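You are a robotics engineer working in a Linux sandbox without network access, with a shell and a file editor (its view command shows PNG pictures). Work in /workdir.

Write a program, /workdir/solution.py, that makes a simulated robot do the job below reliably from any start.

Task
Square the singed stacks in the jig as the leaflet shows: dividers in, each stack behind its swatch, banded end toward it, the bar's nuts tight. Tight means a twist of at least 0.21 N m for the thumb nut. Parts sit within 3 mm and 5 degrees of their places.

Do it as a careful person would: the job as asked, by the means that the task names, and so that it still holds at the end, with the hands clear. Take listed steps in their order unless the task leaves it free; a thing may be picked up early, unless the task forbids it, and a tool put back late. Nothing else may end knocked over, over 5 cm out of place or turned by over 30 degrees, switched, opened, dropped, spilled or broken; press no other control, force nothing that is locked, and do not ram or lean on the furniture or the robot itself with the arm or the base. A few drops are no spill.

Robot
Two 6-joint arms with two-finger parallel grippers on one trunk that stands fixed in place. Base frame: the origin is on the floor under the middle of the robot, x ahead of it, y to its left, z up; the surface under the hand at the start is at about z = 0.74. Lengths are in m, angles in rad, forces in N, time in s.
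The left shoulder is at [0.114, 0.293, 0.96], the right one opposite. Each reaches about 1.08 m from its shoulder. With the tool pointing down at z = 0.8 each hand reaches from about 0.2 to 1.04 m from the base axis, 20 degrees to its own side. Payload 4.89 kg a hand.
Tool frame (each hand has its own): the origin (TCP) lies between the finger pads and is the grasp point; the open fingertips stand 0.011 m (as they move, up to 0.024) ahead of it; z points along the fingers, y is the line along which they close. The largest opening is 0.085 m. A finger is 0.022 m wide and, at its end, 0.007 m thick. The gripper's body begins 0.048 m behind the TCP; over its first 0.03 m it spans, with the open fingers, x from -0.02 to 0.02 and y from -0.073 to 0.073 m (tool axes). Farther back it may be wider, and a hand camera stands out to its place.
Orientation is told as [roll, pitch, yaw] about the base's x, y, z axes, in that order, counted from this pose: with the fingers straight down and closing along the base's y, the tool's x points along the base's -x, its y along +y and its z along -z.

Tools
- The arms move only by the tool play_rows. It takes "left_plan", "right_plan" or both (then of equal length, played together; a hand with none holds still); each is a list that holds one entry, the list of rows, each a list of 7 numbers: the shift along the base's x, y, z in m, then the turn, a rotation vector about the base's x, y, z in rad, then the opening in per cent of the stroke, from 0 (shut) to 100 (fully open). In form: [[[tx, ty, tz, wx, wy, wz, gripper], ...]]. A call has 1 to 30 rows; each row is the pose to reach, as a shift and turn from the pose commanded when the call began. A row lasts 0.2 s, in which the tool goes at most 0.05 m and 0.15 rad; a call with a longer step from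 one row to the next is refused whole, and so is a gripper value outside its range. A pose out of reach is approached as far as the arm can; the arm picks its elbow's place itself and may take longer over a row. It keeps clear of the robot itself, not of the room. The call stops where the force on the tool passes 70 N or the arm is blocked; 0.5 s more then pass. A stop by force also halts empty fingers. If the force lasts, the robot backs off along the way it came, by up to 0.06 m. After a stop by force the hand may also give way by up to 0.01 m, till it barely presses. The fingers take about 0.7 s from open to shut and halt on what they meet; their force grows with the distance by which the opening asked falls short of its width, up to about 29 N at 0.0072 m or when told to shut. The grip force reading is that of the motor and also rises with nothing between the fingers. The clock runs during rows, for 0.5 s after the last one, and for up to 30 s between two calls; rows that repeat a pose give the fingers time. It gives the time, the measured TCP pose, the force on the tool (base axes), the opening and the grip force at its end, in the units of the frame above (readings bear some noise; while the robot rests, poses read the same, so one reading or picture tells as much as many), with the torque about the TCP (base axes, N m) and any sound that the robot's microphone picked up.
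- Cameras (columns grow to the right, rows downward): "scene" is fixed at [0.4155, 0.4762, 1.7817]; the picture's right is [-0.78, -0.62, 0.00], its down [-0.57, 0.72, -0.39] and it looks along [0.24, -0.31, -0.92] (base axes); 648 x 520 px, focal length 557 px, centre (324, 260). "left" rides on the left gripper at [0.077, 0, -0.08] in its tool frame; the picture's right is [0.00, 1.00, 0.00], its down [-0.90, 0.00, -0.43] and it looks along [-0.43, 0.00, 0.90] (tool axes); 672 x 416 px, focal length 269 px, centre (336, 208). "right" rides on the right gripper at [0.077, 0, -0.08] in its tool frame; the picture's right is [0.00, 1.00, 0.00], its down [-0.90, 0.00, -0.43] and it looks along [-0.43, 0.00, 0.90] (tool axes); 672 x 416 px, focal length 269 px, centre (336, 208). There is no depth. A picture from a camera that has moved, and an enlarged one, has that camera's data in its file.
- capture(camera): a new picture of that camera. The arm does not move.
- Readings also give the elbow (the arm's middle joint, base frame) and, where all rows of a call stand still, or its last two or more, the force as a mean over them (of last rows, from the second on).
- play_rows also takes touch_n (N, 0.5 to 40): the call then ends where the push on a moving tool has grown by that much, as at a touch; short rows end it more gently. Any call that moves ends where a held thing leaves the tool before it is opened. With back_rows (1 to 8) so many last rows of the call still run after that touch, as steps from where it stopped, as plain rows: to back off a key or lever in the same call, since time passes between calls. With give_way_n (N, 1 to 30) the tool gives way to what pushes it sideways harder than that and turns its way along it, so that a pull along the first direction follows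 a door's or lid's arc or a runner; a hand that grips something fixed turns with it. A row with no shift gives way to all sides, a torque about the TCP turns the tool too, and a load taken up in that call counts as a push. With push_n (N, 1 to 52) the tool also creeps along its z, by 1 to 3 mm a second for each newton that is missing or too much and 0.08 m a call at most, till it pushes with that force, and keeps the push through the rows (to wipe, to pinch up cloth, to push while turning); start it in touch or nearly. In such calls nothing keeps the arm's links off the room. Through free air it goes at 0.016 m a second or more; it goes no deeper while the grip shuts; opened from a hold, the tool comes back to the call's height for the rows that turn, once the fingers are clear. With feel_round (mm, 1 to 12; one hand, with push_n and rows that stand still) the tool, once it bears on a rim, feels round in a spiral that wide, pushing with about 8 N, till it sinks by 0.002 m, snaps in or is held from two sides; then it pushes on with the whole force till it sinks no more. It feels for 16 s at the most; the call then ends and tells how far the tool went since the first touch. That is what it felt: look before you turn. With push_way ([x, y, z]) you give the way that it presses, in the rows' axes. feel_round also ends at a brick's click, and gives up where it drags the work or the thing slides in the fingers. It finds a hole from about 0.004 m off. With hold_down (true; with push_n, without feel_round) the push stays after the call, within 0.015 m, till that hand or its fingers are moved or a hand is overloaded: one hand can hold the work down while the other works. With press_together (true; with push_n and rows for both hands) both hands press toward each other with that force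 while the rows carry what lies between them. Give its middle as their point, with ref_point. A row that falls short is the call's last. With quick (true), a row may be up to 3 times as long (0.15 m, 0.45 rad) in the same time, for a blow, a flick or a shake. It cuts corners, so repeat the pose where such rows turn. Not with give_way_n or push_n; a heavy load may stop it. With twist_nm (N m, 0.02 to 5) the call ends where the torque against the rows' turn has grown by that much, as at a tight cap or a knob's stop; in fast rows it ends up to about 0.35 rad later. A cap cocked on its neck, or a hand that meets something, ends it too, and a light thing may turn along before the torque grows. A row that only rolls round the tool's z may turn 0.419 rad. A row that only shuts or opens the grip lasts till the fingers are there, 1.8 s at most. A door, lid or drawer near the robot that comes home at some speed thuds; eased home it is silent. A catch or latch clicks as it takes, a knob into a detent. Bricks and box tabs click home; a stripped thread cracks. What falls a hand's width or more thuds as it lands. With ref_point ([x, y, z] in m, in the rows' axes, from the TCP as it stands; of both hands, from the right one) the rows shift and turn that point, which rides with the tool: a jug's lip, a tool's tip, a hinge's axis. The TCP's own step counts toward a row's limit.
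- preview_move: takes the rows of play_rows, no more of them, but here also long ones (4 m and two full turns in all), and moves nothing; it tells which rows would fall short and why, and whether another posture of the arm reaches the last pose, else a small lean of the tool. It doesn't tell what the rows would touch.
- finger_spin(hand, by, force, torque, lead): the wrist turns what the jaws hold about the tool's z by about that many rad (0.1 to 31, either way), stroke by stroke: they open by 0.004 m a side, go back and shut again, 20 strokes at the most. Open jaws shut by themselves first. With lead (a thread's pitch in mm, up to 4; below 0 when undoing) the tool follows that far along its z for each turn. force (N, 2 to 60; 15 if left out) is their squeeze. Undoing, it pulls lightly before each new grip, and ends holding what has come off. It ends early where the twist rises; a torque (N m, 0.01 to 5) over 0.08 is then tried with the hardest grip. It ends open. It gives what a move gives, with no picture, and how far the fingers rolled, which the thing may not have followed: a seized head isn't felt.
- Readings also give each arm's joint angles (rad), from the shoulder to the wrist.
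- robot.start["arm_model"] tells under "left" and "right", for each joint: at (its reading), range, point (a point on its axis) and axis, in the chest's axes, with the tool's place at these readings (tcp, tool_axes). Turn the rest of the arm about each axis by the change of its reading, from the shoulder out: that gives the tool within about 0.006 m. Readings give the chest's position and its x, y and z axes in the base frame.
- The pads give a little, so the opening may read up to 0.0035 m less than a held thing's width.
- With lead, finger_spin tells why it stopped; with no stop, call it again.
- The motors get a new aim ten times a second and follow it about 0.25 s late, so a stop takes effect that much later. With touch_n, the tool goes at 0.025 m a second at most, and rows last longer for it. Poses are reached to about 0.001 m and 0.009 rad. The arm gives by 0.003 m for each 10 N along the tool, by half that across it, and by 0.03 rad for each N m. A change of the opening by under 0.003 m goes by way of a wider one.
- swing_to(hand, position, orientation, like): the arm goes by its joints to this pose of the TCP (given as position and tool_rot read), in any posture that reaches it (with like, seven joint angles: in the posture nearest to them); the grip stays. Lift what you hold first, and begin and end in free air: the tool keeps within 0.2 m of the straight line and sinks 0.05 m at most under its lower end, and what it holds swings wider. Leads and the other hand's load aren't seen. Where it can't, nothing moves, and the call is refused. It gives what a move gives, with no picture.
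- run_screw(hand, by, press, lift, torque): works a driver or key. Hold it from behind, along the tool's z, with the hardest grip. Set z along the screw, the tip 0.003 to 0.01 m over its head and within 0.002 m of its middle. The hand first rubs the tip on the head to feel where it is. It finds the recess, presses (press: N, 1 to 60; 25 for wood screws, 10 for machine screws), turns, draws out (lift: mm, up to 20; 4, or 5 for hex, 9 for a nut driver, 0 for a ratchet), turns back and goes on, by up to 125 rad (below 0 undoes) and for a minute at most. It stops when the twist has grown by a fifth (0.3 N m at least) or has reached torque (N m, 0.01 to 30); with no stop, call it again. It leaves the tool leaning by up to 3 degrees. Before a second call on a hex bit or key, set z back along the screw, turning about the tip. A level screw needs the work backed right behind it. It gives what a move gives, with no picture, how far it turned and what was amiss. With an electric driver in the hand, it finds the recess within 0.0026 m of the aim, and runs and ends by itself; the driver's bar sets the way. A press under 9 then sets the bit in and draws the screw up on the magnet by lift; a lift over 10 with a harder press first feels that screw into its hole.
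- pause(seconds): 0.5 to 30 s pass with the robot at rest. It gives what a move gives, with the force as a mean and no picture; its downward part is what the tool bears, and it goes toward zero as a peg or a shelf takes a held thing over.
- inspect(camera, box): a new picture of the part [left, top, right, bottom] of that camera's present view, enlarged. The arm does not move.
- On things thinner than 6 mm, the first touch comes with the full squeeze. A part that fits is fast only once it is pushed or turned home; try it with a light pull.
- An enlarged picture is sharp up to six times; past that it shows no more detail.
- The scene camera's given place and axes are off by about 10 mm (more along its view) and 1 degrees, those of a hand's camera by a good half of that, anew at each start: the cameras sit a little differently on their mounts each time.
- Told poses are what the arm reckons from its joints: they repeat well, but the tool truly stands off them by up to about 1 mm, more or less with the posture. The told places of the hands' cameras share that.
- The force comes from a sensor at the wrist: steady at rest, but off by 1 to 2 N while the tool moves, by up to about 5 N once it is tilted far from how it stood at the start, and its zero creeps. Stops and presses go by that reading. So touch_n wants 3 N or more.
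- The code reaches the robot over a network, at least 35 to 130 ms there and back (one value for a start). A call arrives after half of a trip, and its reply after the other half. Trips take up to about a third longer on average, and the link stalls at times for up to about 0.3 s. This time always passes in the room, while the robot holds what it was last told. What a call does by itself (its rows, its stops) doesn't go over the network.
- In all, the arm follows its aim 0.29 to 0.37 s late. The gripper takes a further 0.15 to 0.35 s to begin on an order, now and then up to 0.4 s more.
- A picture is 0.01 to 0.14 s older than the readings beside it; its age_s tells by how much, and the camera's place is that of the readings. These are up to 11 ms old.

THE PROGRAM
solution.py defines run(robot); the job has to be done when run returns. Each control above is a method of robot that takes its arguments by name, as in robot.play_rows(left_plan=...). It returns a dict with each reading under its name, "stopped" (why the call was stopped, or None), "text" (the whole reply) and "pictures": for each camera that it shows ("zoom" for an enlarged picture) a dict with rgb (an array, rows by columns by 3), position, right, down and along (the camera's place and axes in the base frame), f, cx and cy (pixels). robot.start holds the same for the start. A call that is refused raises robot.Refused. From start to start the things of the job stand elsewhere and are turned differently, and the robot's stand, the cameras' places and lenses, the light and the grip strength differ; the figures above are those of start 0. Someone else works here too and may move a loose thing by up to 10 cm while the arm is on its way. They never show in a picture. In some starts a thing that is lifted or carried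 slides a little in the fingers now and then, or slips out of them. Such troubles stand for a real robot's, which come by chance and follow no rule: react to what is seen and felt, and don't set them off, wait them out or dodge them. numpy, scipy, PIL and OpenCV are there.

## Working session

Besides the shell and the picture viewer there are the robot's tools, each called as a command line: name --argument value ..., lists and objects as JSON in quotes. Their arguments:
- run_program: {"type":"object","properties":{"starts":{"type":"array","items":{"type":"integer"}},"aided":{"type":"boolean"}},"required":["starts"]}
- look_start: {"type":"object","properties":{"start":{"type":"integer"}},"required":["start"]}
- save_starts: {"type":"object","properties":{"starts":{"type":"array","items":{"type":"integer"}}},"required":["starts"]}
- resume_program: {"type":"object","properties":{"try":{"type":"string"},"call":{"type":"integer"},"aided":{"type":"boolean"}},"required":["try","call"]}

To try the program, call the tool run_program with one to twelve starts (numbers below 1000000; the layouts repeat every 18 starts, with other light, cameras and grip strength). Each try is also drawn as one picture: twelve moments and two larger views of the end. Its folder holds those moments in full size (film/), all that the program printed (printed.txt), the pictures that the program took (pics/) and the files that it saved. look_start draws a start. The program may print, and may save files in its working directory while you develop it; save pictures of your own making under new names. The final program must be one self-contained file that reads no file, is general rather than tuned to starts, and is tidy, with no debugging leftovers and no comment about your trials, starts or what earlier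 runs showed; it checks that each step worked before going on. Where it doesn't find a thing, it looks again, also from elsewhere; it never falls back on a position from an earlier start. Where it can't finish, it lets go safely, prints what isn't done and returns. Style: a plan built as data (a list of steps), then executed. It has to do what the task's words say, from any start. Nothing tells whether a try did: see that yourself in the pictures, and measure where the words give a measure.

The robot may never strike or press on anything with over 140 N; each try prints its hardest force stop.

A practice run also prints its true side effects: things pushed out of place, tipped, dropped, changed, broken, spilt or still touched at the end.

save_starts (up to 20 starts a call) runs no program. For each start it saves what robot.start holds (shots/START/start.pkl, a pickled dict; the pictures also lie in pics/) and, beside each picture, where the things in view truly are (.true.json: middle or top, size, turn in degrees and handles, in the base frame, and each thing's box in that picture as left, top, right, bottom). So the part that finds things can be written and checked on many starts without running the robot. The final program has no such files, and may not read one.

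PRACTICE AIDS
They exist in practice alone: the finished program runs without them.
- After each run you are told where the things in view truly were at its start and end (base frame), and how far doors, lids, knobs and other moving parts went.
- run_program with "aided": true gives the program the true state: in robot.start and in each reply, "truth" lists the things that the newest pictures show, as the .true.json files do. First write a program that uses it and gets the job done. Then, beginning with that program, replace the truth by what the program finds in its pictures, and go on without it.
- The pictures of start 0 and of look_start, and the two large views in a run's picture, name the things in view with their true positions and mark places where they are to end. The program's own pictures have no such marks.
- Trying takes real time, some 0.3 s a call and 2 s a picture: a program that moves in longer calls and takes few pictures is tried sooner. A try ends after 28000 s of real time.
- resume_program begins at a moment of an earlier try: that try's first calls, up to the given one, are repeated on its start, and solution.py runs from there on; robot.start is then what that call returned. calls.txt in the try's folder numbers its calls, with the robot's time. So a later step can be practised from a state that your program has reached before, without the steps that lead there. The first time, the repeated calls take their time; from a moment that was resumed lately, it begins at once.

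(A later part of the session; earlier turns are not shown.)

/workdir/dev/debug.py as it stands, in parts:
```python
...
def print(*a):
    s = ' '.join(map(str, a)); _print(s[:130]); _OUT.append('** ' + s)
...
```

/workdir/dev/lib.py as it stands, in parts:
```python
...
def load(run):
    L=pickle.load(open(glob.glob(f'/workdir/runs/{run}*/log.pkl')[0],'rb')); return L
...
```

```bash
cd /workdir && cat build.sh; cat dev/debug.py; cat dev/lib.py; cat dev/resume.py; cat dev/brief.py; cat dev/show.py; cat dev/c.py; ls; ls runs | tail -30
```

```text
#!/bin/sh
cd /workdir
if [ "$1" = final ]; then cat src/[0-9]*.py > solution.py; else cat src/[0-9]*.py dev/debug.py $1 > solution.py; fi
python3 -c "import ast;ast.parse(open('solution.py').read())" && wc -l solution.py


# ---- debug hooks
import time as _time, pickle as _pickle, traceback as _tb, resource as _res
np.set_printoptions(precision=1, suppress=True, linewidth=200)
_LOG = []; _J = [None]; _N = [0]; _OUT = []; _STATES = {}; _RESUME = None; CHAOS = None
_print = print
def print(*a):
    s = ' '.join(map(str, a)); _print(s[:130]); _OUT.append('** ' + s)
def _p(*a): _OUT.append(' '.join(map(str, a)))
def _six(m): return untwist(m) / freedom(1, 1, 1, 1, 1, 1)
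def _wrap(owner, name, after):
    f = getattr(owner, name)
    def g(*a, **k):
        r = f(*a, **k); after(r, *a, **k); return r
    setattr(owner, name, g)
def _call(r, arm, control, **k):
    q = arm.reply; opts = {a: b for a, b in k.items() if 'plan' not in a}
    n = [len(b[0]) for a, b in k.items() if 'plan' in a]
    _p(f'   [{_N[0]}] t={q["t"]:.0f} {control[:4]} {arm.side[0]} {n} {opts or ""} p={arm.pose[:3, 3] * 1e3} w={arm.width * 1e3:.1f} F={np.array(arm.reading("ft_force"))} T={np.array(arm.reading("ft_torque")) * 100} {r or ""}',
       {a: b for a, b in q.items() if not a.startswith(('left_', 'right_', 'chest', 'left joints', 'right joints')) and a not in ('t', 'text', 'stopped', 'pictures', 'arm_model', 'truth')} or '')
    _N[0] += 1
_wrap(Arm, 'call', _call)
def _look(v, job, zoom=1):
    _LOG.append(dict(rgb=cv2.imencode('.png', v.rgb)[1], told=v.told, f=v.focal, c=v.centre, width=job.arm.width, mount=job.camera.mount, error=job.camera.error, grey=job.camera.grey,
                     things=[(t.shape.name, t.colour, t.pose) for t in job.things], held=job.held and job.things.index(job.held), in_hand=job.in_hand))
    v.n = len(_LOG) - 1; _p(f'   [{_N[0]}] pic {v.n}'); _N[0] += 1
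_wrap(Job, 'look', _look)
_depth = [0]
_fit = fit
def fit(thing, views, others, *a, **k):
    p = thing.pose; r = _fit(thing, views, others, *a, **k)
    if not _depth[0]: _p(f'  fit {thing} v{[v.n for v in views]} sup={r:.2f} tint={tint(thing, views, others):.2f} d={_six(inverse(p) @ thing.pose)}')
    return r
def _quiet(name, after, owner=None):
    f = getattr(owner, name) if owner else globals()[name]
    def g(*a, **k):
        _depth[0] += 1; t = _time.process_time()
        try: r = f(*a, **k)
        finally: _depth[0] -= 1
        if after and not _depth[0]: _p(f'  {name} {_time.process_time() - t:.1f}s', after(r, *a, **k))
        return r
    if owner: setattr(owner, name, g)
    else: globals()[name] = g
def _where(t, p=None):
    p = t.pose if p is None else p
    return f'{carry(p, t.shape.middle) * 1e3}up{(p[2, :3] * 100).round()}'.replace('.', ' ', 0)
_quiet('detect', lambda r, sh, c, *a: f'{c} {sh.name} ' + ' '.join(f'{q:.2f}{t.middle * 1e3}{heading(t.pose) / DEG:.0f}' for q, t in r[:4]))
_quiet('calibrate', lambda r, j, v: f'{r * 100} err={_six(v[0].camera.error)} jig={j.pose[:3, 3] * 1e3} {heading(j.pose) / DEG:.1f}')
_quiet('sight', None)
_quiet('best_fit', lambda r, t, v, o, *a: f'{t} v{[x.n for x in v]} sup={r:.2f} crisp={crispness(t, v, o):.2f}')
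_quiet('run', lambda r, h, *a: f'HUNT {h.thing} v{[x.n for x in h.views]} ' + ' '.join(f'{q:.2f}{_where(t)}' for q, t in r[:3]), Hunt)
_quiet('fit_freely', lambda r, t, v, o: f'{t} {r:.2f} {_where(t)}')
def _mv(m, job, *a):
    g = m.grasp; tip = carry(g.hold, [0, 0, finger_reach(g.width)])
    lean = [np.arccos(-(p @ g.hold)[2, 2]) / DEG for p in (m.thing.pose, m.goal)]
    return f'MOVE {m.thing} c={m.cost:.1f} w={g.width * 1e3:.0f} tip={(tip * 1e3).round()} lean={lean[0]:.0f}>{lean[1]:.0f} ' + ('seat' if m.final else 'park' + _where(m.thing, m.goal))
_quiet('plan', _mv, Job)
_wrap(Job, 'sits', lambda r, job, thing, seat, v: _p(f'  misfit {thing} {_six(inverse(job.jig.pose @ seat) @ thing.pose)}'))
_wrap(Job, 'see_load', lambda r, job, *a: _p(f'  load slid {_six(job.in_hand @ job.move.grasp.hold)} jigsup={support(job.jig, [r], job.things):.2f}'))
_wrap(Job, 'read_swatches', lambda r, job, v: _p(job.bays))
_wrap(Job, 'take_stock', lambda r, job: _p('  stock', ' '.join(f'{t.colour[:3]}{"*" if t.seat is not None else ""}' for t in job.parts)))
_cert = certainty
def certainty(t, v, o):
    r = _cert(t, v, o)
    if not _depth[0] and r < 0.66: _p(f'  doubt {t} {r:.2f}')
    return r
_init = Job.__init__
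def _i(self, robot):
    _J[0] = self; _init(self, robot)
    if _RESUME: _restore(self, _pickle.loads(_RESUME))
Job.__init__ = _i
_SH = {s.name: s for s in (JIG, DIVIDER, STACK, BAR, NUT, LEAFLET, SNAG)}
def _save(job, kind):
    m = job.move
    _STATES[_N[0]] = dict(kind=kind, calls=_N[0], cam=(job.camera.mount, job.camera.error, job.camera.grey), bays=job.bays, opening=job.arm.opening,
        things=[(t.shape.name, t.colour, t.pose, t.seat) for t in job.things], snags=[t.pose for t in job.snags], outline=job.outline.points,
        ground=job.ground and vars(job.ground), move=m and (job.things.index(m.thing), vars(m.grasp), m.goal, m.cost, m.final), held=job.held is not None,
        in_hand=job.in_hand, origin=job.origin, pics=len(_LOG), arm=job.arm.pose)
    _STATES['first'] = {k: cv2.imencode('.jpg', v, [1, 80])[1] for k, v in job.first_pictures.items()} if len(job.first_pictures) != len(_STATES.get('first', ())) else _STATES['first']
    _p(f'== {kind} at call {_N[0]}')
def _restore(job, S):
    job.camera.mount, job.camera.error, job.camera.grey = S['cam']; job.bays = S['bays']; job.arm.opening = S['opening']
    job.things = [Thing(_SH[n], c, p, s) for n, c, p, s in S['things']]; job.jig = job.things[0]; _N[0] = S['calls']
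    job.snags = [Thing(SNAG, '', p) for p in S['snags']]; job.outline = ConvexHull(S['outline'])
    job.first_pictures = {k: cv2.imdecode(v, 1) for k, v in S['first'].items()}
    if S['ground']: job.ground = Ground.__new__(Ground); vars(job.ground).update(S['ground'])
    if S['move']: i, g, *rest = S['move']; job.move = Move(job.things[i], Grasp(**g), *rest)
    job.held = job.move.thing if S['held'] else None; job.in_hand = S['in_hand']; job.origin = S['origin']; _KIND[0] = S['kind']
_KIND = [None]
def _before(name, kind):
    f = getattr(Job, name)
    def g(job, *a):
        if job.outline and not _depth[0]: _save(job, kind)
        return f(job, *a)
    setattr(Job, name, g)
_before('plan', 'plan'); _before('recover', 'recover')
def _first(job):
    if _KIND[0] == 'recover': _KIND[0] = None; raise Setback('resumed')
    Job.survey(job)
PLAN[0] = (PLAN[0][0], _first)
_follow = Arm.follow
_RNG = [None]; _DROPPED = set()
def _chaos_follow(arm, route, start=None):
    job = _J[0]
    if CHAOS and job.held and job.move.final and len(route) > 14 and job.held not in _DROPPED and job.held.shape.name in CHAOS[0]:
        if _RNG[0] is None: _RNG[0] = np.random.default_rng(int(abs(job.jig.pose[0, 3]) * 1e7) + CHAOS[2])
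        _DROPPED.add(job.held)
        if _RNG[0].random() < CHAOS[1]:
            k = int(_RNG[0].integers(2, len(route) - 1)); _p(f'** CHAOS {job.held} row {k}/{len(route)}')
            if k > 24: _follow(arm, route[:k - 20], start); route = route[k - 20:]; k = 20; start = None
            here = arm.pose; pc = min(100, (arm.width + 0.008) / arm.STROKE * 100)
            rows = [[*map(float, t[:3, 3] - here[:3, 3]), *map(float, rotvec(t @ inverse(here))), 0.0 if i < k - 2 else pc] for i, t in enumerate(route[:k + 4])]
            arm.call('play_rows', left_plan=[rows]); arm.grip(0)
            raise Setback('chaos drop')
    _follow(arm, route, start)
Arm.follow = _chaos_follow
_run = run
def run(robot):
    try: _run(robot)
    except Exception: _p('** ' + _tb.format_exc()[-900:]); _print(_tb.format_exc()[-500:])
    finally:
        _p('rss', _res.getrusage(0).ru_maxrss // 1024, 'cpu', int(_time.process_time()))
        open('log.txt', 'w').write('\n'.join(_OUT) + '\n')
        _pickle.dump(_LOG, open('log.pkl', 'wb')); _pickle.dump(_STATES, open('states.pkl', 'wb'))
import glob, pickle, time, sys, json
for _f in sorted(glob.glob('/workdir/src/[0-9]*.py')): exec(compile(open(_f).read(), _f, 'exec'))
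from sheet import sheet
np.set_printoptions(precision=2, suppress=True, linewidth=170)
KIND={'squaring jig':(JIG,'wooden'),'divider':(DIVIDER,'red'),'clamp bar':(BAR,'steel'),'thumb nut':(NUT,'brass')}
for _c in('black','blue','grey','brown'): KIND[_c+' lining stack']=(STACK,_c)
def true_things(T):
    out=[]
    for t in T:
        if t['name'] in KIND:
            sh,c=KIND[t['name']]
            out.append(Thing(sh,c,shift(*t['centre'][:2],t['centre'][2]-t['size'][2]/2)@turn(z=(t['yaw']+(90 if sh is BAR else 0))*DEG)))
    return out
def overlay(view,things,gain=1.0):
    im=np.clip(view.rgb*gain,0,255).astype(np.uint8)
    for t in things:
        p,_=view.visible_edges(t,things)
        for u in view.project(carry(t.pose,p)): im[int(round(u[1])),int(round(u[0]))]=(0,255,0)
    return im
SH={s.name:s for s in (JIG,DIVIDER,STACK,BAR,NUT,LEAFLET)}
def load(run):
    L=pickle.load(open(glob.glob(f'/workdir/runs/{run}*/log.pkl')[0],'rb')); return L
def mkview(l,cal=None):
    c=cal or l; cam=Camera(c['mount'],c['error'],c['grey']); t=l['told']
    rgb=cv2.imdecode(l['rgb'],1)
    return View(dict(rgb=rgb,position=t[:3,3],right=t[:3,0],down=t[:3,1],along=t[:3,2],f=l['f'],cx=l['c'][0]+.5,cy=l['c'][1]+.5),cam,l['width'])
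def mkthings(l): return [Thing(SH[n],c,p) for n,c,p in l['things']]
import sys,pickle,glob,os,base64
run,k=sys.argv[1],int(sys.argv[2])
A=pickle.load(open(glob.glob(f'/workdir/runs/{run}*/states.pkl')[0],'rb')); S=dict(A[k],first=A['first'])
open('/workdir/dev/x.py','w').write(f"import base64\n_RESUME=base64.b64decode({base64.b64encode(pickle.dumps(S))!r})\n"+'\n'.join(sys.argv[3:])+'\n')
os.system('/workdir/build.sh dev/x.py'); print('call',S['calls'],S['kind'])
import sys,re,glob
full='-a' in sys.argv
for d in [a for a in sys.argv[1:] if a[0]!='-']:
  for f in sorted(glob.glob(f'/workdir/runs/{d}*/log.txt')):
    print('#####',f.split('/')[-2]); L=open(f).read().split('\n'); rows=[]; out=''
    sq=lambda s:re.sub(r'\s+',' ',s).replace('[ ','[').replace(' ]',']').replace('. ',' ').replace('.]',']').strip()
    for i,l in enumerate(L):
        if l.startswith('== '): rows.append(out); out=l.split()[1][0]+l.split()[-1]+' '
        elif 'MOVE' in l: out+=sq(l[l.index('MOVE')+5:])+' '
        elif 'HUNT' in l: out+='\n    H '+sq(re.sub(r'v\[(\d+).*?(\d+)\]',r'v\1-\2',l[l.index('HUNT')+5:]))[:125]
        elif 'doubt' in l or 'fit_freely' in l: out+=' ?'+sq(l)[5:]
        elif 'load slid' in l: out+='|'+re.sub(r'.*sup=(\S+) .*',r'\1',L[i-1])+('B' if 'best_fit' in L[i-1] else '')+(sq(l[l.index('['):l.index(']')+1]) if max(abs(float(x)) for x in l[l.index('[')+1:l.index(']')].split())>2.5 else '')+' '
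        elif 'misfit' in l: out+='=> '+sq(l[l.index('['):])+' '
        elif l.startswith('**') or l.startswith('rss'): out+=' '+l[:110]
    rows.append(out)
    print('\n'.join(r for r in rows if r and (full or '**' in r or r[0]=='r' or 'park' in r)))
import sys; sys.path.insert(0,'/workdir/dev')
exec(open('/workdir/dev/lib.py').read())
run=sys.argv[1]; ids=[int(a) for a in sys.argv[2].split(',')]; opts=sys.argv[3] if len(sys.argv)>3 else ''
L=load(run); ims=[]
for i in ids:
    v=mkview(L[i]); g=1.5 if 'b' in opts else 1
    ims.append(overlay(v,mkthings(L[min(i+1,len(L)-1)]),g) if 'o' in opts else np.uint8(np.clip(v.rgb*g,0,255)))
    if ims[-1].shape[1]!=672: ims[-1]=cv2.resize(ims[-1],(672,416),interpolation=cv2.INTER_AREA)
sheet(ims,'/workdir/tmp/a.png',cols=min(len(ids),3 if 's' in opts else 2),scale=0.66 if 's' in opts else (2 if 'L' in opts else 1),labels=ids)
CHAOS=(('divider','stack','bar','nut'),0.5,0)
bak
build.sh
dev
pics
runs
shots
solution.py
src
start0
tmp
008_start7
008_start8
009_start3
010_start3
011_start3
012_start3
013_start3
014_start18
014_start19
014_start20
014_start22
014_start23
014_start24
015_start22
016_start25
016_start26
016_start27
016_start28
016_start29
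016_start30
016_start31
016_start32
016_start33
016_start34
016_start35
016_start39
017_start0
017_start3
017_start4
017_start7
```

View /workdir/start0/pics/000_scene.png

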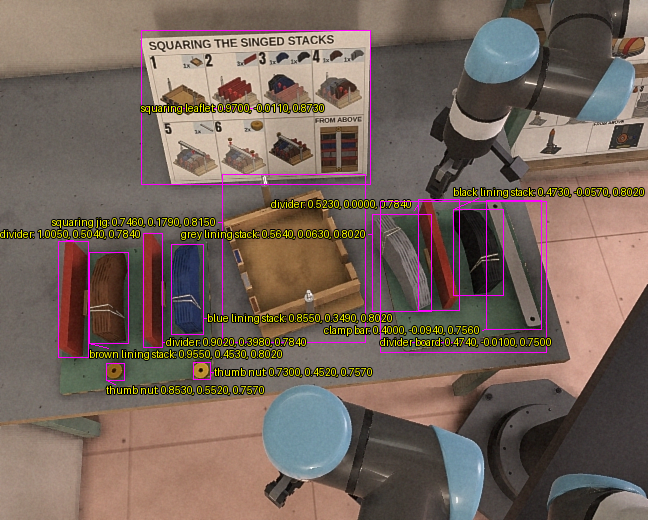

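```bash
cd /workdir && ls shots/1 shots/1/pics; cat dev/sheet.py; grep -h "^{'" runs/01[467]*/log.txt | sort | uniq -c; python3 - <<'E'
import json,glob,cv2,numpy as np
ims=[]
for s in range(0,18,2):
    f=glob.glob(f'shots/{s}/pics/*scene.png')[0]
    T=json.load(open(f.replace('.png','.true.json')))
    T=T if isinstance(T,list) else T.get('things',T)
    b=[t for t in T if 'leaflet' in t['name']][0]
    box=b.get('box') or b.get('box_px')
    im=cv2.imread(f)[int(box[1]):int(box[3]),int(box[0]):int(box[2])]
    ims.append(cv2.resize(im,(520,340),interpolation=cv2.INTER_CUBIC))
cv2.imwrite('tmp/a.png',np.vstack([np.hstack(ims[i:i+3]) for i in (0,3,6)]))
E
```

```text
shots/1:
pics
start.pkl

shots/1/pics:
000_left.json
000_left.png
000_left.true.json
000_right.json
000_right.png
000_right.true.json
000_scene.json
000_scene.png
000_scene.true.json
import numpy as np, cv2
def sheet(ims, path, cols=3, scale=1.0, labels=None):
    h=max(i.shape[0] for i in ims); w=max(i.shape[1] for i in ims)
    rows=(len(ims)+cols-1)//cols
    S=np.zeros((rows*h,cols*w,3),np.uint8)
    for k,i in enumerate(ims):
        i=np.ascontiguousarray(i).copy()
        if i.ndim==2: i=cv2.cvtColor(i,cv2.COLOR_GRAY2RGB)
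        if labels is not None: cv2.putText(i,str(labels[k]),(5,20),0,0.6,(255,255,0),2)
        S[(k//cols)*h:(k//cols)*h+i.shape[0],(k%cols)*w:(k%cols)*w+i.shape[1]]=i
    if scale!=1: S=cv2.resize(S,None,fx=scale,fy=scale,interpolation=cv2.INTER_AREA if scale<1 else cv2.INTER_CUBIC)
    cv2.imwrite(path,S[...,::-1])
     19 {'black': -78.67500000000001, 'blue': -26.225, 'grey': 26.225, 'brown': 78.67500000000001}Traceback (most recent call last):
  File "<stdin>", line 7, in <module>
IndexError: list index out of range
```

```bash
cd /workdir && python3 - <<'E'
import json,glob,cv2,numpy as np
ims=[]
for s in range(18):
    f=glob.glob(f'shots/{s}/pics/*scene.png')[0]
    T=json.load(open(f.replace('.png','.true.json')))
    T=T if isinstance(T,list) else T.get('things',T)
    b=[t for t in T if 'leaflet' in t['name']]
    if not b: print(s,'no leaflet',[t['name'] for t in T][:3]); continue
    b=b[0]
    box=[v for k,v in b.items() if 'box' in k][0]
    im=cv2.imread(f)[max(0,int(box[1])):int(box[3]),max(0,int(box[0])):int(box[2])]
    ims.append(cv2.resize(im,(480,320),interpolation=cv2.INTER_CUBIC))
ims=ims[:9]
while len(ims)%3: ims.append(ims[0]*0)
cv2.imwrite('tmp/a.png',np.vstack([np.hstack(ims[i:i+3]) for i in range(0,len(ims),3)]))
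E
```

```text
5 no leaflet ['squaring jig', 'black lining stack', 'blue lining stack']
7 no leaflet ['squaring jig', 'black lining stack', 'blue lining stack']
8 no leaflet ['squaring jig', 'black lining stack', 'blue lining stack']
12 no leaflet ['squaring jig', 'black lining stack', 'blue lining stack']
16 no leaflet ['squaring jig', 'black lining stack', 'blue lining stack']
17 no leaflet ['squaring jig', 'black lining stack', 'blue lining stack']
```

View /workdir/tmp/a.png

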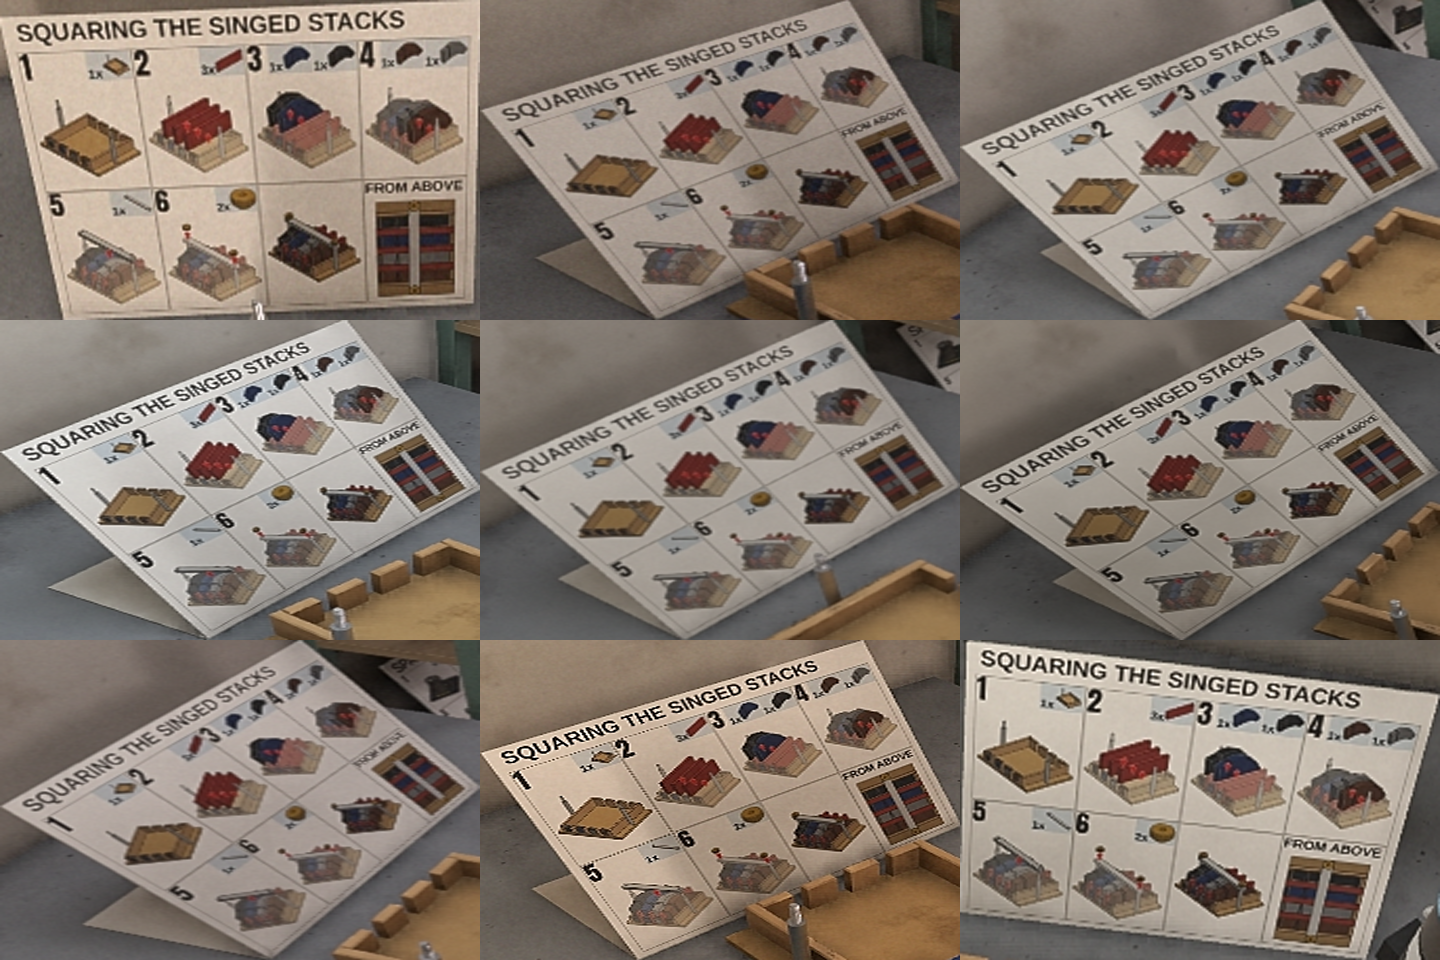

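```bash
cd /workdir && for d in 014_start19 014_start23 014_start24 016_start30 016_start31 016_start32 016_start26 016_start29 016_start34 016_start35 016_start39; do echo "## $d"; ls runs/$d | tr '\n' ' '; echo; grep -n -B4 -m1 -E "^\*\*" runs/$d/log.txt | cut -c1-230; done 2>&1 | head -90
```

```text
## 014_start19
calls.txt film film.png log.pkl log.txt pics printed.txt solution.py states.pkl 
79-  fit red divider v[17] sup=0.92 tint=1.00 d=[-0.4  0.4 -1.8  0.6 -0.  -0.2]
80-  load in tool [10.5 -0.7 87.1] in jig [ 0.4  0.6 97.1] tilt 0.4
81-   [53] t=154 play l [3]  p=[779.8 136.4 888.5] w=16.1 F=[-0.3  0.1  0.5] T=[4. 3. 1.]  
82-   [54] t=156 play l [21] {'touch_n': 7} p=[780.2 136.1 876.7] w=0.0 F=[0.9 0.9 0.9] T=[-12.  12.  -9.] stopped in row 8 (left hand): the held thing left the tool; the commanded pose is now the measured one {'stopped in row 8 (
83:** second divider the red divider is not in the fingers as it should be
## 014_start23
calls.txt film film.png log.pkl log.txt pics printed.txt solution.py states.pkl 
170-   [114] t=284 play l [14] {'touch_n': 6} p=[973.4 467.6 848.5] w=41.6 F=[1.6 0.2 0.9] T=[-3. 22. -6.]  
171-   [115] t=286 play l [4]  p=[973.3 467.7 848.5] w=32.0 F=[1.3 0.1 0.8] T=[-1. 19. -5.]  
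172-   [116] t=288 play l [5]  p=[973.3 467.5 867.9] w=32.0 F=[ 1.1 -0.1 -0.9] T=[ 3. 17. -3.]  
173-   [117] t=290 play l [19]  p=[817.6 278.8 979.6] w=0.0 F=[ 1.4  1.2 -2.4] T=[-19.  12.  -8.] stopped in row 12 (left hand): the held thing left the tool; the commanded pose is now the measured one {'stopped in row 12 (left ha
174:** brown stack the arm was stopped on its way: stopped in row 12 (left hand): the held thing left the tool; the commanded pose is now the measured one
## 014_start24
calls.txt film film.png log.pkl log.txt pics printed.txt solution.py states.pkl 
127-   [84] t=226 play l [13] {'touch_n': 6} p=[855.4 367.7 849.7] w=41.2 F=[0.6 1.4 0.5] T=[-20.   8.   0.]  
128-   [85] t=228 play l [4]  p=[855.3 367.6 850. ] w=32.0 F=[0.5 0.  0.9] T=[-10.   9.   0.]  
129-   [86] t=230 play l [5]  p=[854.8 367.9 869.7] w=32.0 F=[-0.1  0.5 -1.7] T=[-8. -3. -3.]  
130-   [87] t=233 play l [14]  p=[775.8 178.6 943.3] w=0.0 F=[ 0.2  1.1 -0.4] T=[-15.   3.  -2.] stopped in row 14 (left hand): the held thing left the tool; the commanded pose is now the measured one {'stopped in row 14 (left han
131:** blue stack the arm was stopped on its way: stopped in row 14 (left hand): the held thing left the tool; the commanded pose is now the measured one
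## 016_start30
calls.txt film film.png log.pkl log.txt pics printed.txt solution.py states.pkl 
154-   [101] t=264 play l [15] {'touch_n': 6} p=[431.5  49.5 842.7] w=41.6 F=[1.1 0.1 0. ] T=[ 0. 13.  0.]  
155-   [102] t=267 play l [4]  p=[431.6  49.5 842.8] w=31.8 F=[ 1.2 -0.1 -0.5] T=[5. 7. 1.]  
156-   [103] t=269 play l [5]  p=[431.7  49.1 862.8] w=31.8 F=[ 0.1 -0.4 -1.3] T=[8. 0. 0.]  
157-   [104] t=273 play l [19]  p=[768.3 276.9 952.7] w=0.0 F=[ 0.  -1.   1.5] T=[11.  1.  1.] stopped in row 16 (left hand): the held thing left the tool; the commanded pose is now the measured one {'heard': 'thud', 'stopped in r
158:** black stack the arm was stopped on its way: stopped in row 16 (left hand): the held thing left the tool; the commanded pose is now the measured one
## 016_start31
calls.txt film film.png log.pkl log.txt pics printed.txt solution.py states.pkl 
264-   [176] t=444 play l [4]  p=[867.2 524.4 825.8] w=39.2 F=[1.2 0.  0.8] T=[-1. 19. -1.]  
265-   [177] t=447 play l [10] {'touch_n': 6} p=[866.7 523.5 775.7] w=39.2 F=[ 1.  -0.1  0.6] T=[ 1. 17.  0.]  
266-   [178] t=449 play l [4]  p=[866.7 523.5 775.9] w=29.7 F=[ 1.3 -0.3  0.7] T=[ 8. 19.  1.]  
267-   [179] t=451 play l [5]  p=[866.8 523.3 797. ] w=7.3 F=[0.7 0.3 0.3] T=[-7. 11. -3.]  
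268:** first thumb nut the brass nut is not in the fingers as it should be
## 016_start32
calls.txt film film.png log.pkl log.txt pics printed.txt solution.py states.pkl 
179-   [119] t=308 play l [14] {'touch_n': 6} p=[988.7 552.5 848.1] w=41.5 F=[ 0.8 -1.5  0.4] T=[18. 10.  1.]  
180-   [120] t=310 play l [4]  p=[988.8 552.5 848.3] w=32.0 F=[ 0.4 -1.1  0.8] T=[15.  6.  2.]  
181-   [121] t=312 play l [5]  p=[989.  552.7 868. ] w=32.0 F=[ 0.4 -2.  -0.8] T=[26.  6.  5.]  
182-   [122] t=315 play l [19]  p=[870.  407.5 970.6] w=0.0 F=[ 0.1 -2.4  0.6] T=[28.  2.  9.] stopped in row 10 (left hand): the held thing left the tool; the commanded pose is now the measured one {'stopped in row 10 (left hand)
183:** brown stack the arm was stopped on its way: stopped in row 10 (left hand): the held thing left the tool; the commanded pose is now the measured one
## 016_start26
calls.txt film film.png pics printed.txt solution.py 
grep: runs/016_start26/log.txt: No such file or directory
## 016_start29
calls.txt film film.png pics printed.txt solution.py 
grep: runs/016_start29/log.txt: No such file or directory
## 016_start34
calls.txt film film.png log.pkl log.txt pics printed.txt solution.py states.pkl 
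250-  fit brass nut v[44] sup=0.89 tint=1.00 d=[ 0.1 -0.8  0.3  0.  -0.  -0. ]
251-   [169] t=421 play l [3]  p=[913.6 469.6 824.6] w=40.0 F=[-0.4  0.5 -0.2] T=[-6. -6.  1.]  
252-   [170] t=422 play l [4]  p=[913.7 469.7 824.7] w=40.0 F=[-0.2  0.1 -0.2] T=[-2. -4.  1.]  
253-   [171] t=426 play l [10] {'touch_n': 6} p=[913.6 470.3 775.7] w=40.7 F=[-0.1  2.5  0.7] T=[6. 0. 1.] stopped in row 10 (left hand): the force on the tool changed by as much as was asked; the commanded pose now lies on the ro
254:** first thumb nut the fingers met something on their way to the brass nut
## 016_start35
calls.txt film film.png pics printed.txt solution.py 
grep: runs/016_start35/log.txt: No such file or directory
## 016_start39
calls.txt film film.png log.pkl log.txt pics printed.txt solution.py states.pkl 
274-  fit brass nut v[47] sup=0.95 tint=1.00 d=[-0.3 -0.5  0.1 -0.  -0.  -0. ]
275-   [187] t=651 play l [3]  p=[774.5 455.6 827. ] w=39.6 F=[-0.5 -0.8  0.3] T=[11. -9. -1.]  
276-   [188] t=652 play l [4]  p=[774.4 455.6 827. ] w=39.6 F=[-0.7 -0.4  0.5] T=[  6. -10.  -1.]  
277-   [189] t=655 play l [10] {'touch_n': 6} p=[774.2 455.4 779.9] w=39.6 F=[-0.3 -0.5  1.1] T=[ 6. -1.  2.] stopped in row 10 (left hand): the force on the tool changed by as much as was asked; the commanded pose now lies on the
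278:** second thumb nut the fingers met something on their way to the brass nut
```

```bash
cd /workdir && python3 dev/brief.py 017 | cut -c1-260
```

```text
##### 017_start0
p24 red divider c=2.6 w=16 tip=[0 14 43] lean=20>20 seat  ** CHAOS red divider row 20/33 ** dividers into their slots: chaos drop
r34  ? blue stack 0.57
    H red divider v12-19 0.89[935.5 251.8 796.7]up[88 -48 -2] 0.61[931.9 257.3 800]up[88 -48 -2] 0.60[930.5 257.3 801.8]up[87 50 1]
    H red divider v20-22 0.87[935.3 251.7 796.7]up[-88 48 1] 0.85[935.5 252 796.5]up[88 48 3] 0.85[935.5 252 796.5]up[88 48 3]
p62 red divider c=4.9 w=70 tip=[-5 -10 35] lean=26>35 park[799 306.5 844.1]up[0 100 0] |0.57B[-20.9 0.5 -26.6 -0.2 -0.1 -0.5]  ** dividers into their slots: the red divider has slid too far in the fingers
r74 |0.66B[-19.5 0.1 -19.1 -0 7.9 -0.1] |0.64B[-11.4 -0 -10.4 -0.3 7.9 -0.4] |0.96B[-2.1 0.1 -0.4 -0 7.9 -0.1] |0.95[-2.1 0.1 -0.4 -0 7.9 -0] 
    H red divider v29-36 0.88[935.3 252.1 796.3]up[-88 48 -1] 0.88[935.3 252.1 796.3]up[-88 48 -1] 0.88[935.3 252.2 796.4]up[-88 48
    H red divider v37-39 0.86[934.9 252.4 796.9]up[-88 -48 3] 0.86[934.9 252.4 796.9]up[88 48 3] 0.63[934.4 249.9 800.4]up[85 52 4]
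p218 brown stack c=1.9 w=32 tip=[0 -30 77] lean=0>0 seat  ** CHAOS brown stack row 21/29 ** brown stack behind its swatch: chaos drop
r227 
    H brown stack v66-73 0.21[684.7 229.8 806.7]up[-4 11 99] 0.20[685 228.3 818]up[-6 2 100] 0.19[675.9 217.1 808.5]up[9 6 99]
    H brown stack v74-76 0.33[680.9 234 811.5]up[16 5 99] 0.30[681.4 228.5 810.8]up[4 11 99] 0.30[670.7 216.7 812.7]up[-16 -12 98]
    H brown stack v66-81 0.24[723.1 188.5 797.5]up[12 -14 -98] 0.22[678.4 217.3 799.6]up[-5 -30 -95] 0.21[676.5 214 800.2]up[0 -40 
    H brown stack v82-84 0.31[720.8 188.7 795.2]up[4 -13 -99] 0.31[723 192.5 799.5]up[-2 -21 -98] 0.29[724.2 193.7 799.3]up[4 -31 - ** brown stack behind its swatch: the brown stack is not to be found on the table ** Not done: brown stack behind its swatch; gr
##### 017_start3
p24 red divider c=3.1 w=16 tip=[0 26 38] lean=20>20 seat  ** CHAOS red divider row 29/34 ** dividers into their slots: chaos drop
r35  ? wooden jig 0.57
    H red divider v12-19 0.86[777.5 175.3 803]up[100 0 2] 0.08[795.8 193.4 848.6]up[3 1 100]
    H red divider v20-22 0.94[777.6 175.4 802.5]up[100 -0 3] 0.94[777.6 175.4 802.5]up[100 -0 3]
p63 red divider c=5.6 w=70 tip=[4 -10 35] lean=50>40 park[682.4 -92.2 842.8]up[0 100 0] |0.89  ?reely 0.1s red divider 0.86 [682.7 -91.4 842.4]up[0 100 0]
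p156 black stack c=2.1 w=32 tip=[0 -30 72] lean=0>0 seat  ** CHAOS black stack row 28/30 ** black stack behind its swatch: chaos drop
r166  ? wooden jig 0.64 ? red divider 0.42
    H black stack v45-52 0.77[811.2 225 856]up[44 31 84] 0.77[811.2 225 856]up[44 31 84] 0.50[811.2 225.2 856.5]up[56 31 77]
    H black stack v53-55 0.76[811.5 224.9 856]up[44 31 84] 0.76[811.5 224.9 856]up[44 31 84] 0.53[812.9 225 851.8]up[47 25 84]
    H red divider v45-52 0.79[795.8 191.9 788.4]up[0 0 100] 0.38[742.3 136.8 827.5]up[100 3 8] 0.35[739.6 140.1 836.2]up[99 11 12]
    H red divider v56-58 0.66[796 191.9 788.3]up[0 0 100] 0.41[741.5 135.9 826.3]up[100 0 0] 0.31[745.9 231 871.3]up[8 -99 6]
p221 brown stack c=2.0 w=32 tip=[0 -22 77] lean=10>10 seat  ** CHAOS brown stack row 27/31 ** brown stack behind its swatch: chaos drop
r232  ? red divider 0.66 ? red divider 0.45 ? red divider 0.06 ? blue stack 0.10 ? black stack 0.61
    H brown stack v64-71 0.73[746.1 161.9 859.9]up[58 2 81] 0.73[746 161.8 860]up[59 2 81] 0.54[747.7 163 856.8]up[67 3 74]
    H brown stack v72-74 0.79[746.1 161.8 859.8]up[59 3 81] 0.79[746.1 161.8 859.8]up[59 3 81] 0.49[747.9 163.9 855.7]up[72 1 70]
    H red divider v64-71 0.77[796.2 192.4 788]up[-3 -0 100] 0.77[796.1 192.3 788]up[-3 -0 100] 0.48[797.9 196.4 794.7]up[-2 -7 100]
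    H red divider v75-77 0.60[797 192.9 787.9]up[-0 -0 100] 0.54[798.5 194.5 788.6]up[-6 -1 100] 0.23[797.9 193.3 807.9]up[12 -10 9
    H red divider v64-71 0.64[759.7 155.6 788.6]up[1 -0 100] 0.14[874.3 -3.1 995.4]up[59 70 41] 0.13[905 -74.6 976.2]up[-89 43 13]
    H red divider v78-80 0.72[759.8 155.4 788.3]up[0 -0 100] 0.08[817.6 104.2 841.9]up[38 89 25] 0.07[813.3 82.8 865]up[-8 95 29]
    H blue stack v64-71 0.55[779.8 176.8 808.9]up[-4 -0 100] 0.07[786.8 199.4 865.6]up[6 -12 99] 0.04[786.1 208.4 880.6]up[17 7 98]
    H blue stack v81-83 0.56[779.8 176 809]up[-0 -1 100] 0.06[787.6 198.5 884.1]up[3 -14 99] 0.06[793.7 204.9 888.9]up[21 -15 97]
    H blue stack v64-88 0.76[779.9 176.4 807.4]up[1 0 100] 0.05[786.3 201.1 871]up[5 6 100] 0.05[786.4 202.4 879.2]up[8 -1 100]
    H blue stack v89-91 0.79[780 175.8 806.6]up[3 0 100] 0.07[791.9 202.2 886.3]up[25 -14 96] 0.06[789.5 195.2 877.1]up[-0 -17 98]
p356 brass nut c=0.9 w=29 tip=[0 0 4] lean=0>0 seat |0.96 |0.86 |0.93  ** thumb nuts tight: the brass nut does not go into its place
r375 |0.98  ? blue stack 0.32
    H brass nut v111-118 0.91[870.4 586 757.7]up[0 0 100] 0.89[870.5 586 757.6]up[0 -0 100]
    H brass nut v119-121 1.00[871.1 585.6 756.8]up[0 -0 100] 0.97[871.1 585.6 756.8]up[0 -0 100]
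    H blue stack v111-118 0.45[779.1 174.9 805.9]up[5 0 100] 0.13[742.4 194.5 881.4]up[14 -66 74] 0.11[724.3 214.3 909.4]up[-15 99 
    H blue stack v122-124 0.51[779.9 175.9 805.9]up[-0 0 100] 0.13[743.3 205 871.5]up[12 -79 60] 0.13[746.1 192.7 886.4]up[17 -49 8
    H blue stack v111-129 0.48[779.3 175.3 805.7]up[5 0 100] 0.13[744.7 207.6 864.6]up[-6 95 30] 0.11[724.1 222.8 856.2]up[-9 -97 2
    H blue stack v130-132 0.50[779.5 175.6 806.3]up[-0 -0 100] 0.11[745.5 201.4 877]up[10 -71 69] 0.11[746.3 199.3 883.5]up[10 -60 
p453 brass nut c=0.9 w=29 tip=[0 0 4] lean=0>0 seat |0.93 => [-0 0.4 0.8 0 -0.1 0]  ** All steps are done. rss 469 cpu 323
##### 017_start4
p24 red divider c=2.8 w=16 tip=[0 8 48] lean=20>20 seat  ** CHAOS red divider row 26/33 ** dividers into their slots: chaos drop
r35 
    H red divider v12-19 0.87[883.6 278.2 752.8]up[99 -0 13] 0.87[883.6 278.2 752.8]up[-99 0 13] 0.87[883.6 278.2 752.8]up[99 0 -13
    H red divider v20-22 0.90[883.7 278 752.3]up[99 0 14] 0.90[883.7 278 752.3]up[99 0 14] 0.90[883.7 278 752.3]up[99 0 14]
p63  ** dividers into their slots: there is no room to take the red divider
r63  ? brown stack 0.66
    H red divider v23-30 0.87[883.8 278.3 752.3]up[99 -0 14] 0.87[883.8 278.3 752.3]up[99 -0 14] 0.86[883.4 278 753.1]up[-99 1 13]
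    H red divider v31-33 0.88[883.7 278.2 752.5]up[99 -0 14] 0.88[883.7 278.2 752.6]up[-99 0 14] 0.88[883.7 278.2 752.5]up[99 -0 14
p91  ** dividers into their slots: there is no room to take the red divider
r91 
    H red divider v34-41 0.87[883.6 278 752.6]up[99 -0 13] 0.87[883.6 278 752.6]up[99 -0 13] 0.87[883.6 278 752.6]up[-99 0 13]
    H red divider v42-44 0.91[883.7 278.4 752.6]up[99 -0 14] 0.91[883.7 278.4 752.6]up[99 -0 14] 0.91[883.7 278.4 752.6]up[99 -0 14
p119  ** dividers into their slots: there is no room to take the red divider
r119 
    H red divider v45-52 0.85[883.8 278.2 752.6]up[99 -0 13] 0.85[883.8 278.2 752.6]up[99 -0 13] 0.85[883.8 278.2 752.7]up[-99 0 13
    H red divider v53-55 0.89[883.6 278.2 752.4]up[99 0 14] 0.89[883.6 278.2 752.4]up[99 0 14]
p147  ** dividers into their slots: there is no room to take the red divider
r147 
    H red divider v56-63 0.86[883.9 278.2 752.5]up[99 -0 13] 0.86[884 278.2 752.5]up[99 -0 13] 0.86[883.9 278.2 752.5]up[-99 0 13]
    H red divider v64-66 0.88[883.6 278.3 752.3]up[-99 0 15] 0.88[883.6 278.3 752.2]up[99 0 15] 0.88[883.6 278.3 752.2]up[-99 -0 14
p175  ** dividers into their slots: there is no room to take the red divider
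r175 
    H red divider v67-74 0.86[883.9 278.1 752.4]up[-99 0 13] 0.86[883.9 278.1 752.4]up[-99 0 13] 0.86[883.9 278.1 752.4]up[-99 0 13
    H red divider v75-77 0.88[883.7 278 752]up[-99 -0 14] 0.88[883.7 278 752]up[99 0 14] 0.87[883.7 278 752]up[99 0 14]
p203  ** dividers into their slots: there is no room to take the red divider
r203 
    H red divider v78-85 0.86[883.6 278.1 752.6]up[-99 0 13] 0.86[883.6 278.1 752.6]up[-99 0 13]
    H red divider v86-88 0.89[883.8 278.2 752.4]up[-99 0 14] 0.89[883.8 278.2 752.4]up[-99 -0 14] 0.89[883.8 278.2 752.4]up[99 0 14
p231  ** dividers into their slots: there is no room to take the red divider
r231 
    H red divider v89-96 0.86[883.7 278.1 752.4]up[-99 0 13] 0.86[883.7 278.1 752.4]up[-99 0 13] 0.86[883.7 278.1 752.4]up[-99 0 13
    H red divider v97-99 0.88[883.7 278.2 752.2]up[99 -0 14] 0.88[883.7 278.2 752.2]up[-99 0 14] 0.88[883.7 278.2 752.2]up[-99 0 14
p259  ** dividers into their slots: there is no room to take the red divider
r259 
    H red divider v100-107 0.87[883.6 278.2 752.5]up[99 -0 13] 0.87[883.6 278.2 752.5]up[99 -0 13] 0.87[883.5 278.2 752.6]up[99 -0 
    H red divider v108-110 0.90[883.5 278.2 752.4]up[99 -0 14] 0.90[883.5 278.2 752.4]up[99 -0 14] 0.89[883.5 278.2 752.4]up[-99 0 
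p287  ** dividers into their slots: there is no room to take the red divider
r287 
    H red divider v111-118 0.86[883.8 278 752.5]up[99 -0 13] 0.86[883.7 278 752.5]up[99 -0 13] 0.86[883.7 278 752.5]up[99 -0 13]
    H red divider v119-121 0.88[883.7 278.2 752.3]up[99 0 14] 0.88[883.7 278.2 752.3]up[99 0 14] 0.87[883.7 278.2 752.3]up[99 0 14]
p315  ** dividers into their slots: there is no room to take the red divider
r315 
    H red divider v122-129 0.87[883.8 278.2 752.6]up[-99 0 13] 0.87[883.8 278.2 752.6]up[99 -0 13] 0.87[883.8 278.2 752.6]up[99 -0 
    H red divider v130-132 0.89[883.7 278.1 751.8]up[99 0 14] 0.88[883.7 278.1 751.9]up[-99 -0 14] 0.88[883.7 278.1 751.8]up[99 0 1
p343  ** dividers into their slots: there is no room to take the red divider
r343 
    H red divider v133-140 0.86[883.7 278.3 752.7]up[99 -0 13] 0.86[883.7 278.3 752.7]up[99 -0 13] 0.86[883.7 278.3 752.7]up[-99 0 
    H red divider v141-143 0.89[883.9 278.1 752.3]up[99 0 14] 0.88[883.9 278.1 752.3]up[99 0 14] 0.88[883.9 278.1 752.3]up[99 0 14]
p371  ** dividers into their slots: there is no room to take the red divider
r371 
    H red divider v144-151 0.86[883.8 278.2 752.5]up[99 -0 13] 0.86[883.8 278.2 752.5]up[-99 0 13] 0.86[883.8 278.2 752.5]up[99 -0 
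    H red divider v152-154 0.88[883.7 278.1 752.4]up[99 -0 14] 0.88[883.7 278.1 752.4]up[-99 0 14] 0.88[883.7 278.1 752.4]up[99 -0 
p399  ** dividers into their slots: there is no room to take the red divider
r399  ? brown stack 0.66
    H red divider v155-162 0.87[883.7 278 752.7]up[99 -0 13] 0.87[883.7 278 752.7]up[99 -0 13] 0.87[883.7 278 752.7]up[-99 0 13]
    H red divider v163-165 0.86[883.8 278.2 752.2]up[99 0 14] 0.86[883.8 278.2 752.2]up[99 0 14] 0.86[883.8 278.2 752.2]up[-99 -0 1
p427  ** dividers into their slots: there is no room to take the red divider
r427 
    H red divider v166-173 0.87[883.7 278.1 752.7]up[99 -0 13] 0.87[883.7 278.1 752.7]up[99 -0 13] 0.87[883.7 278.1 752.8]up[-99 0 
    H red divider v174-176 0.90[883.7 278.2 752.4]up[99 -0 15] 0.90[883.8 278.2 752.4]up[99 -0 15] 0.89[883.7 278.2 752.4]up[99 -0 
p455  ** dividers into their slots: there is no room to take the red divider ** Not done: dividers into their slots; blue stack behind its swatch; black stack behind its swatch; brown sta rss 440 cpu 593
##### 017_start7
p45 red divider c=2.5 w=16 tip=[0 -36 38] lean=0>0 seat  ** CHAOS red divider row 21/35 ** dividers into their slots: chaos drop
r55  ? blue stack 0.42
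    H red divider v17-24 0.88[841 322.7 754.4]up[-100 2 9] 0.03[806.3 250.1 905]up[0 0 100]
    H red divider v25-27 0.79[841.1 323.2 754.3]up[99 -1 12] 0.79[841.2 323.3 753.8]up[-100 1 10] 0.78[841.3 323.3 753.6]up[100 -1 
    H blue stack v17-24 0.76[878.1 380.1 802.7]up[0 0 100] 0.45[875.2 377 803.5]up[0 0 100]
    H blue stack v28-30 0.77[878.2 379.9 802.9]up[-0 0 100] 0.76[878.2 379.9 802.9]up[-0 0 100]
p90 blue stack c=2.8 w=32 tip=[0 -6 68] lean=0>0 park[736 -51.7 794.4]up[0 0 100] |0.90  ?reely 0.2s blue stack 0.85 [736.4 -52.7 793.6]up[-0 -0 100]
p111 red divider c=7.4 w=70 tip=[5 -30 35] lean=55>35 park[696 28.3 844.5]up[0 -100 0] 
p113 red divider c=7.2 w=70 tip=[4 -40 35] lean=50>40 park[696 28.3 844.5]up[0 -100 0] |0.88[2.6 -0.7 -1 0 -0.8 0.2] |0.91[2.6 -0.6 -1.1 0.1 -0.8 0.3]  ?reely 0.1s red divider 0.82 [695.3 27.6 843.7]up[-0 -100 0]
p139 red divider c=6.3 w=16 tip=[0 -43 45] lean=20>70 park[596 148.3 776.4]up[0 0 100] |0.97 |1.00[-2.9 -0.5 -2.6 -0 1.2 -0] |0.98[-3.1 -0.5 -2.9 -0 1.3 -0]  ?reely 0.1s red divider 0.72 [596.8 147.6 775.3]up[-0 0 100]
p191 red divider c=2.2 w=16 tip=[0 22 38] lean=10>10 seat  ** CHAOS red divider row 11/35 ** dividers into their slots: chaos drop
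r200 
    H red divider v58-65 0.89[533.1 54.3 783.7]up[0 -0 100] 0.01[596.2 82 903.5]up[-0 -0 100]
    H red divider v66-68 0.86[533.1 54.7 784.2]up[1 -0 100] 0.86[533.1 54.7 784.2]up[-1 0 100]
p248 blue stack c=1.1 w=32 tip=[0 -6 78] lean=0>0 seat  ** CHAOS blue stack row 9/23 ** blue stack behind its swatch: chaos drop
r257 
    H blue stack v75-82 0.84[741.4 -59.3 793.7]up[-0 -0 100] 0.02[761.7 59.5 958.1]up[-0 -0 100]
    H blue stack v83-85 0.84[741.3 -59.4 793.8]up[-0 -0 100] 0.84[741.3 -59.4 793.8]up[-0 -0 100]
p363 steel bar c=6.7 w=28 tip=[0 40 4] lean=10>10 seat  ** CHAOS steel bar row 19/30 ** clamp bar onto the studs: chaos drop
r372 
    H steel bar v105-112 0.99[643.9 111.7 746.5]up[0 -0 100] 0.99[643.9 111.7 746.5]up[0 -0 100] 0.99[643.9 111.7 746.5]up[0 -0 100
    H steel bar v113-115 0.99[643.8 111.8 746.5]up[0 -0 100] 0.99[643.8 111.8 746.5]up[0 -0 100]
p421 brass nut c=0.9 w=29 tip=[0 0 4] lean=0>0 seat  ** CHAOS brass nut row 25/32 ** thumb nuts tight: chaos drop
r431  ? red divider 0.65 ? blue stack 0.43 ? brown stack 0.60 ? black stack 0.59
    H brass nut v123-130 0.47[854.3 197.9 847.3]up[-23 89 40] 0.38[851.4 199.3 844.7]up[-44 -43 79] 0.00[855.7 106.1 913.5]up[-0 0 
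    H brass nut v131-133 0.60[854.2 197.9 847.6]up[12 92 37] 0.56[854.1 198 847.5]up[-23 90 38]
    H blue stack v123-130 0.69[781.4 157.3 808.1]up[-4 0 100] 0.12[772.5 169.7 898.8]up[25 -32 91] 0.10[749 146.1 884.1]up[-34 -59 
    H blue stack v134-136 0.75[781.3 157.1 808.1]up[-4 0 100] 0.14[775 165.6 900]up[17 -24 95] 0.11[789.9 184.7 906.8]up[-14 -15 98
p466  ** thumb nuts tight: there is no room to take the brass nut
r466  ? brown stack 0.61 ? black stack 0.61 ? grey stack 0.65
    H brass nut v137-144 0.47[854.5 197.6 847]up[-16 91 39] 0.45[854.4 197.9 847.3]up[12 92 39] 0.40[851.9 197.1 847.4]up[-70 71 5]
    H brass nut v145-147 0.60[853.8 197.2 846.9]up[-3 94 33] 0.58[854.1 197.8 847.7]up[-16 91 38]
p494  ** thumb nuts tight: there is no room to take the brass nut
r494  ? brown stack 0.59 ? black stack 0.65
    H brass nut v148-155 0.48[854.4 197.7 847]up[-3 92 40] 0.47[854.4 197.8 847]up[-2 92 40] 0.39[851.2 199.5 844.6]up[-38 -45 81]
    H brass nut v156-158 0.60[853.8 197 846.8]up[-11 -94 33] 0.58[854.1 197.9 847.7]up[-3 92 38] 0.27[858.1 197.2 847.7]up[81 10 58
p522  ** thumb nuts tight: there is no room to take the brass nut
r522  ? brown stack 0.59 ? black stack 0.64
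    H brass nut v159-166 0.49[854 197.6 847.5]up[-13 -91 39] 0.49[853.8 197.4 848.4]up[-22 88 42]
    H brass nut v167-169 0.66[854.1 197.7 847.1]up[0 93 37] 0.60[854.2 198 847.3]up[-13 -92 38]
p550 brass nut c=4.1 w=29 tip=[-0 -2 12] lean=8>60 park[616 8.3 757.9]up[0 0 100] |1.00  ?reely 0.1s brass nut 0.99 [616.7 9 758]up[0 -0 100]
p592 brass nut c=0.9 w=29 tip=[0 0 4] lean=0>0 seat |0.91 |0.96 => [0.2 -0.7 0.3 -0.3 -0.1 0]  ** All steps are done. rss 443 cpu 307
```

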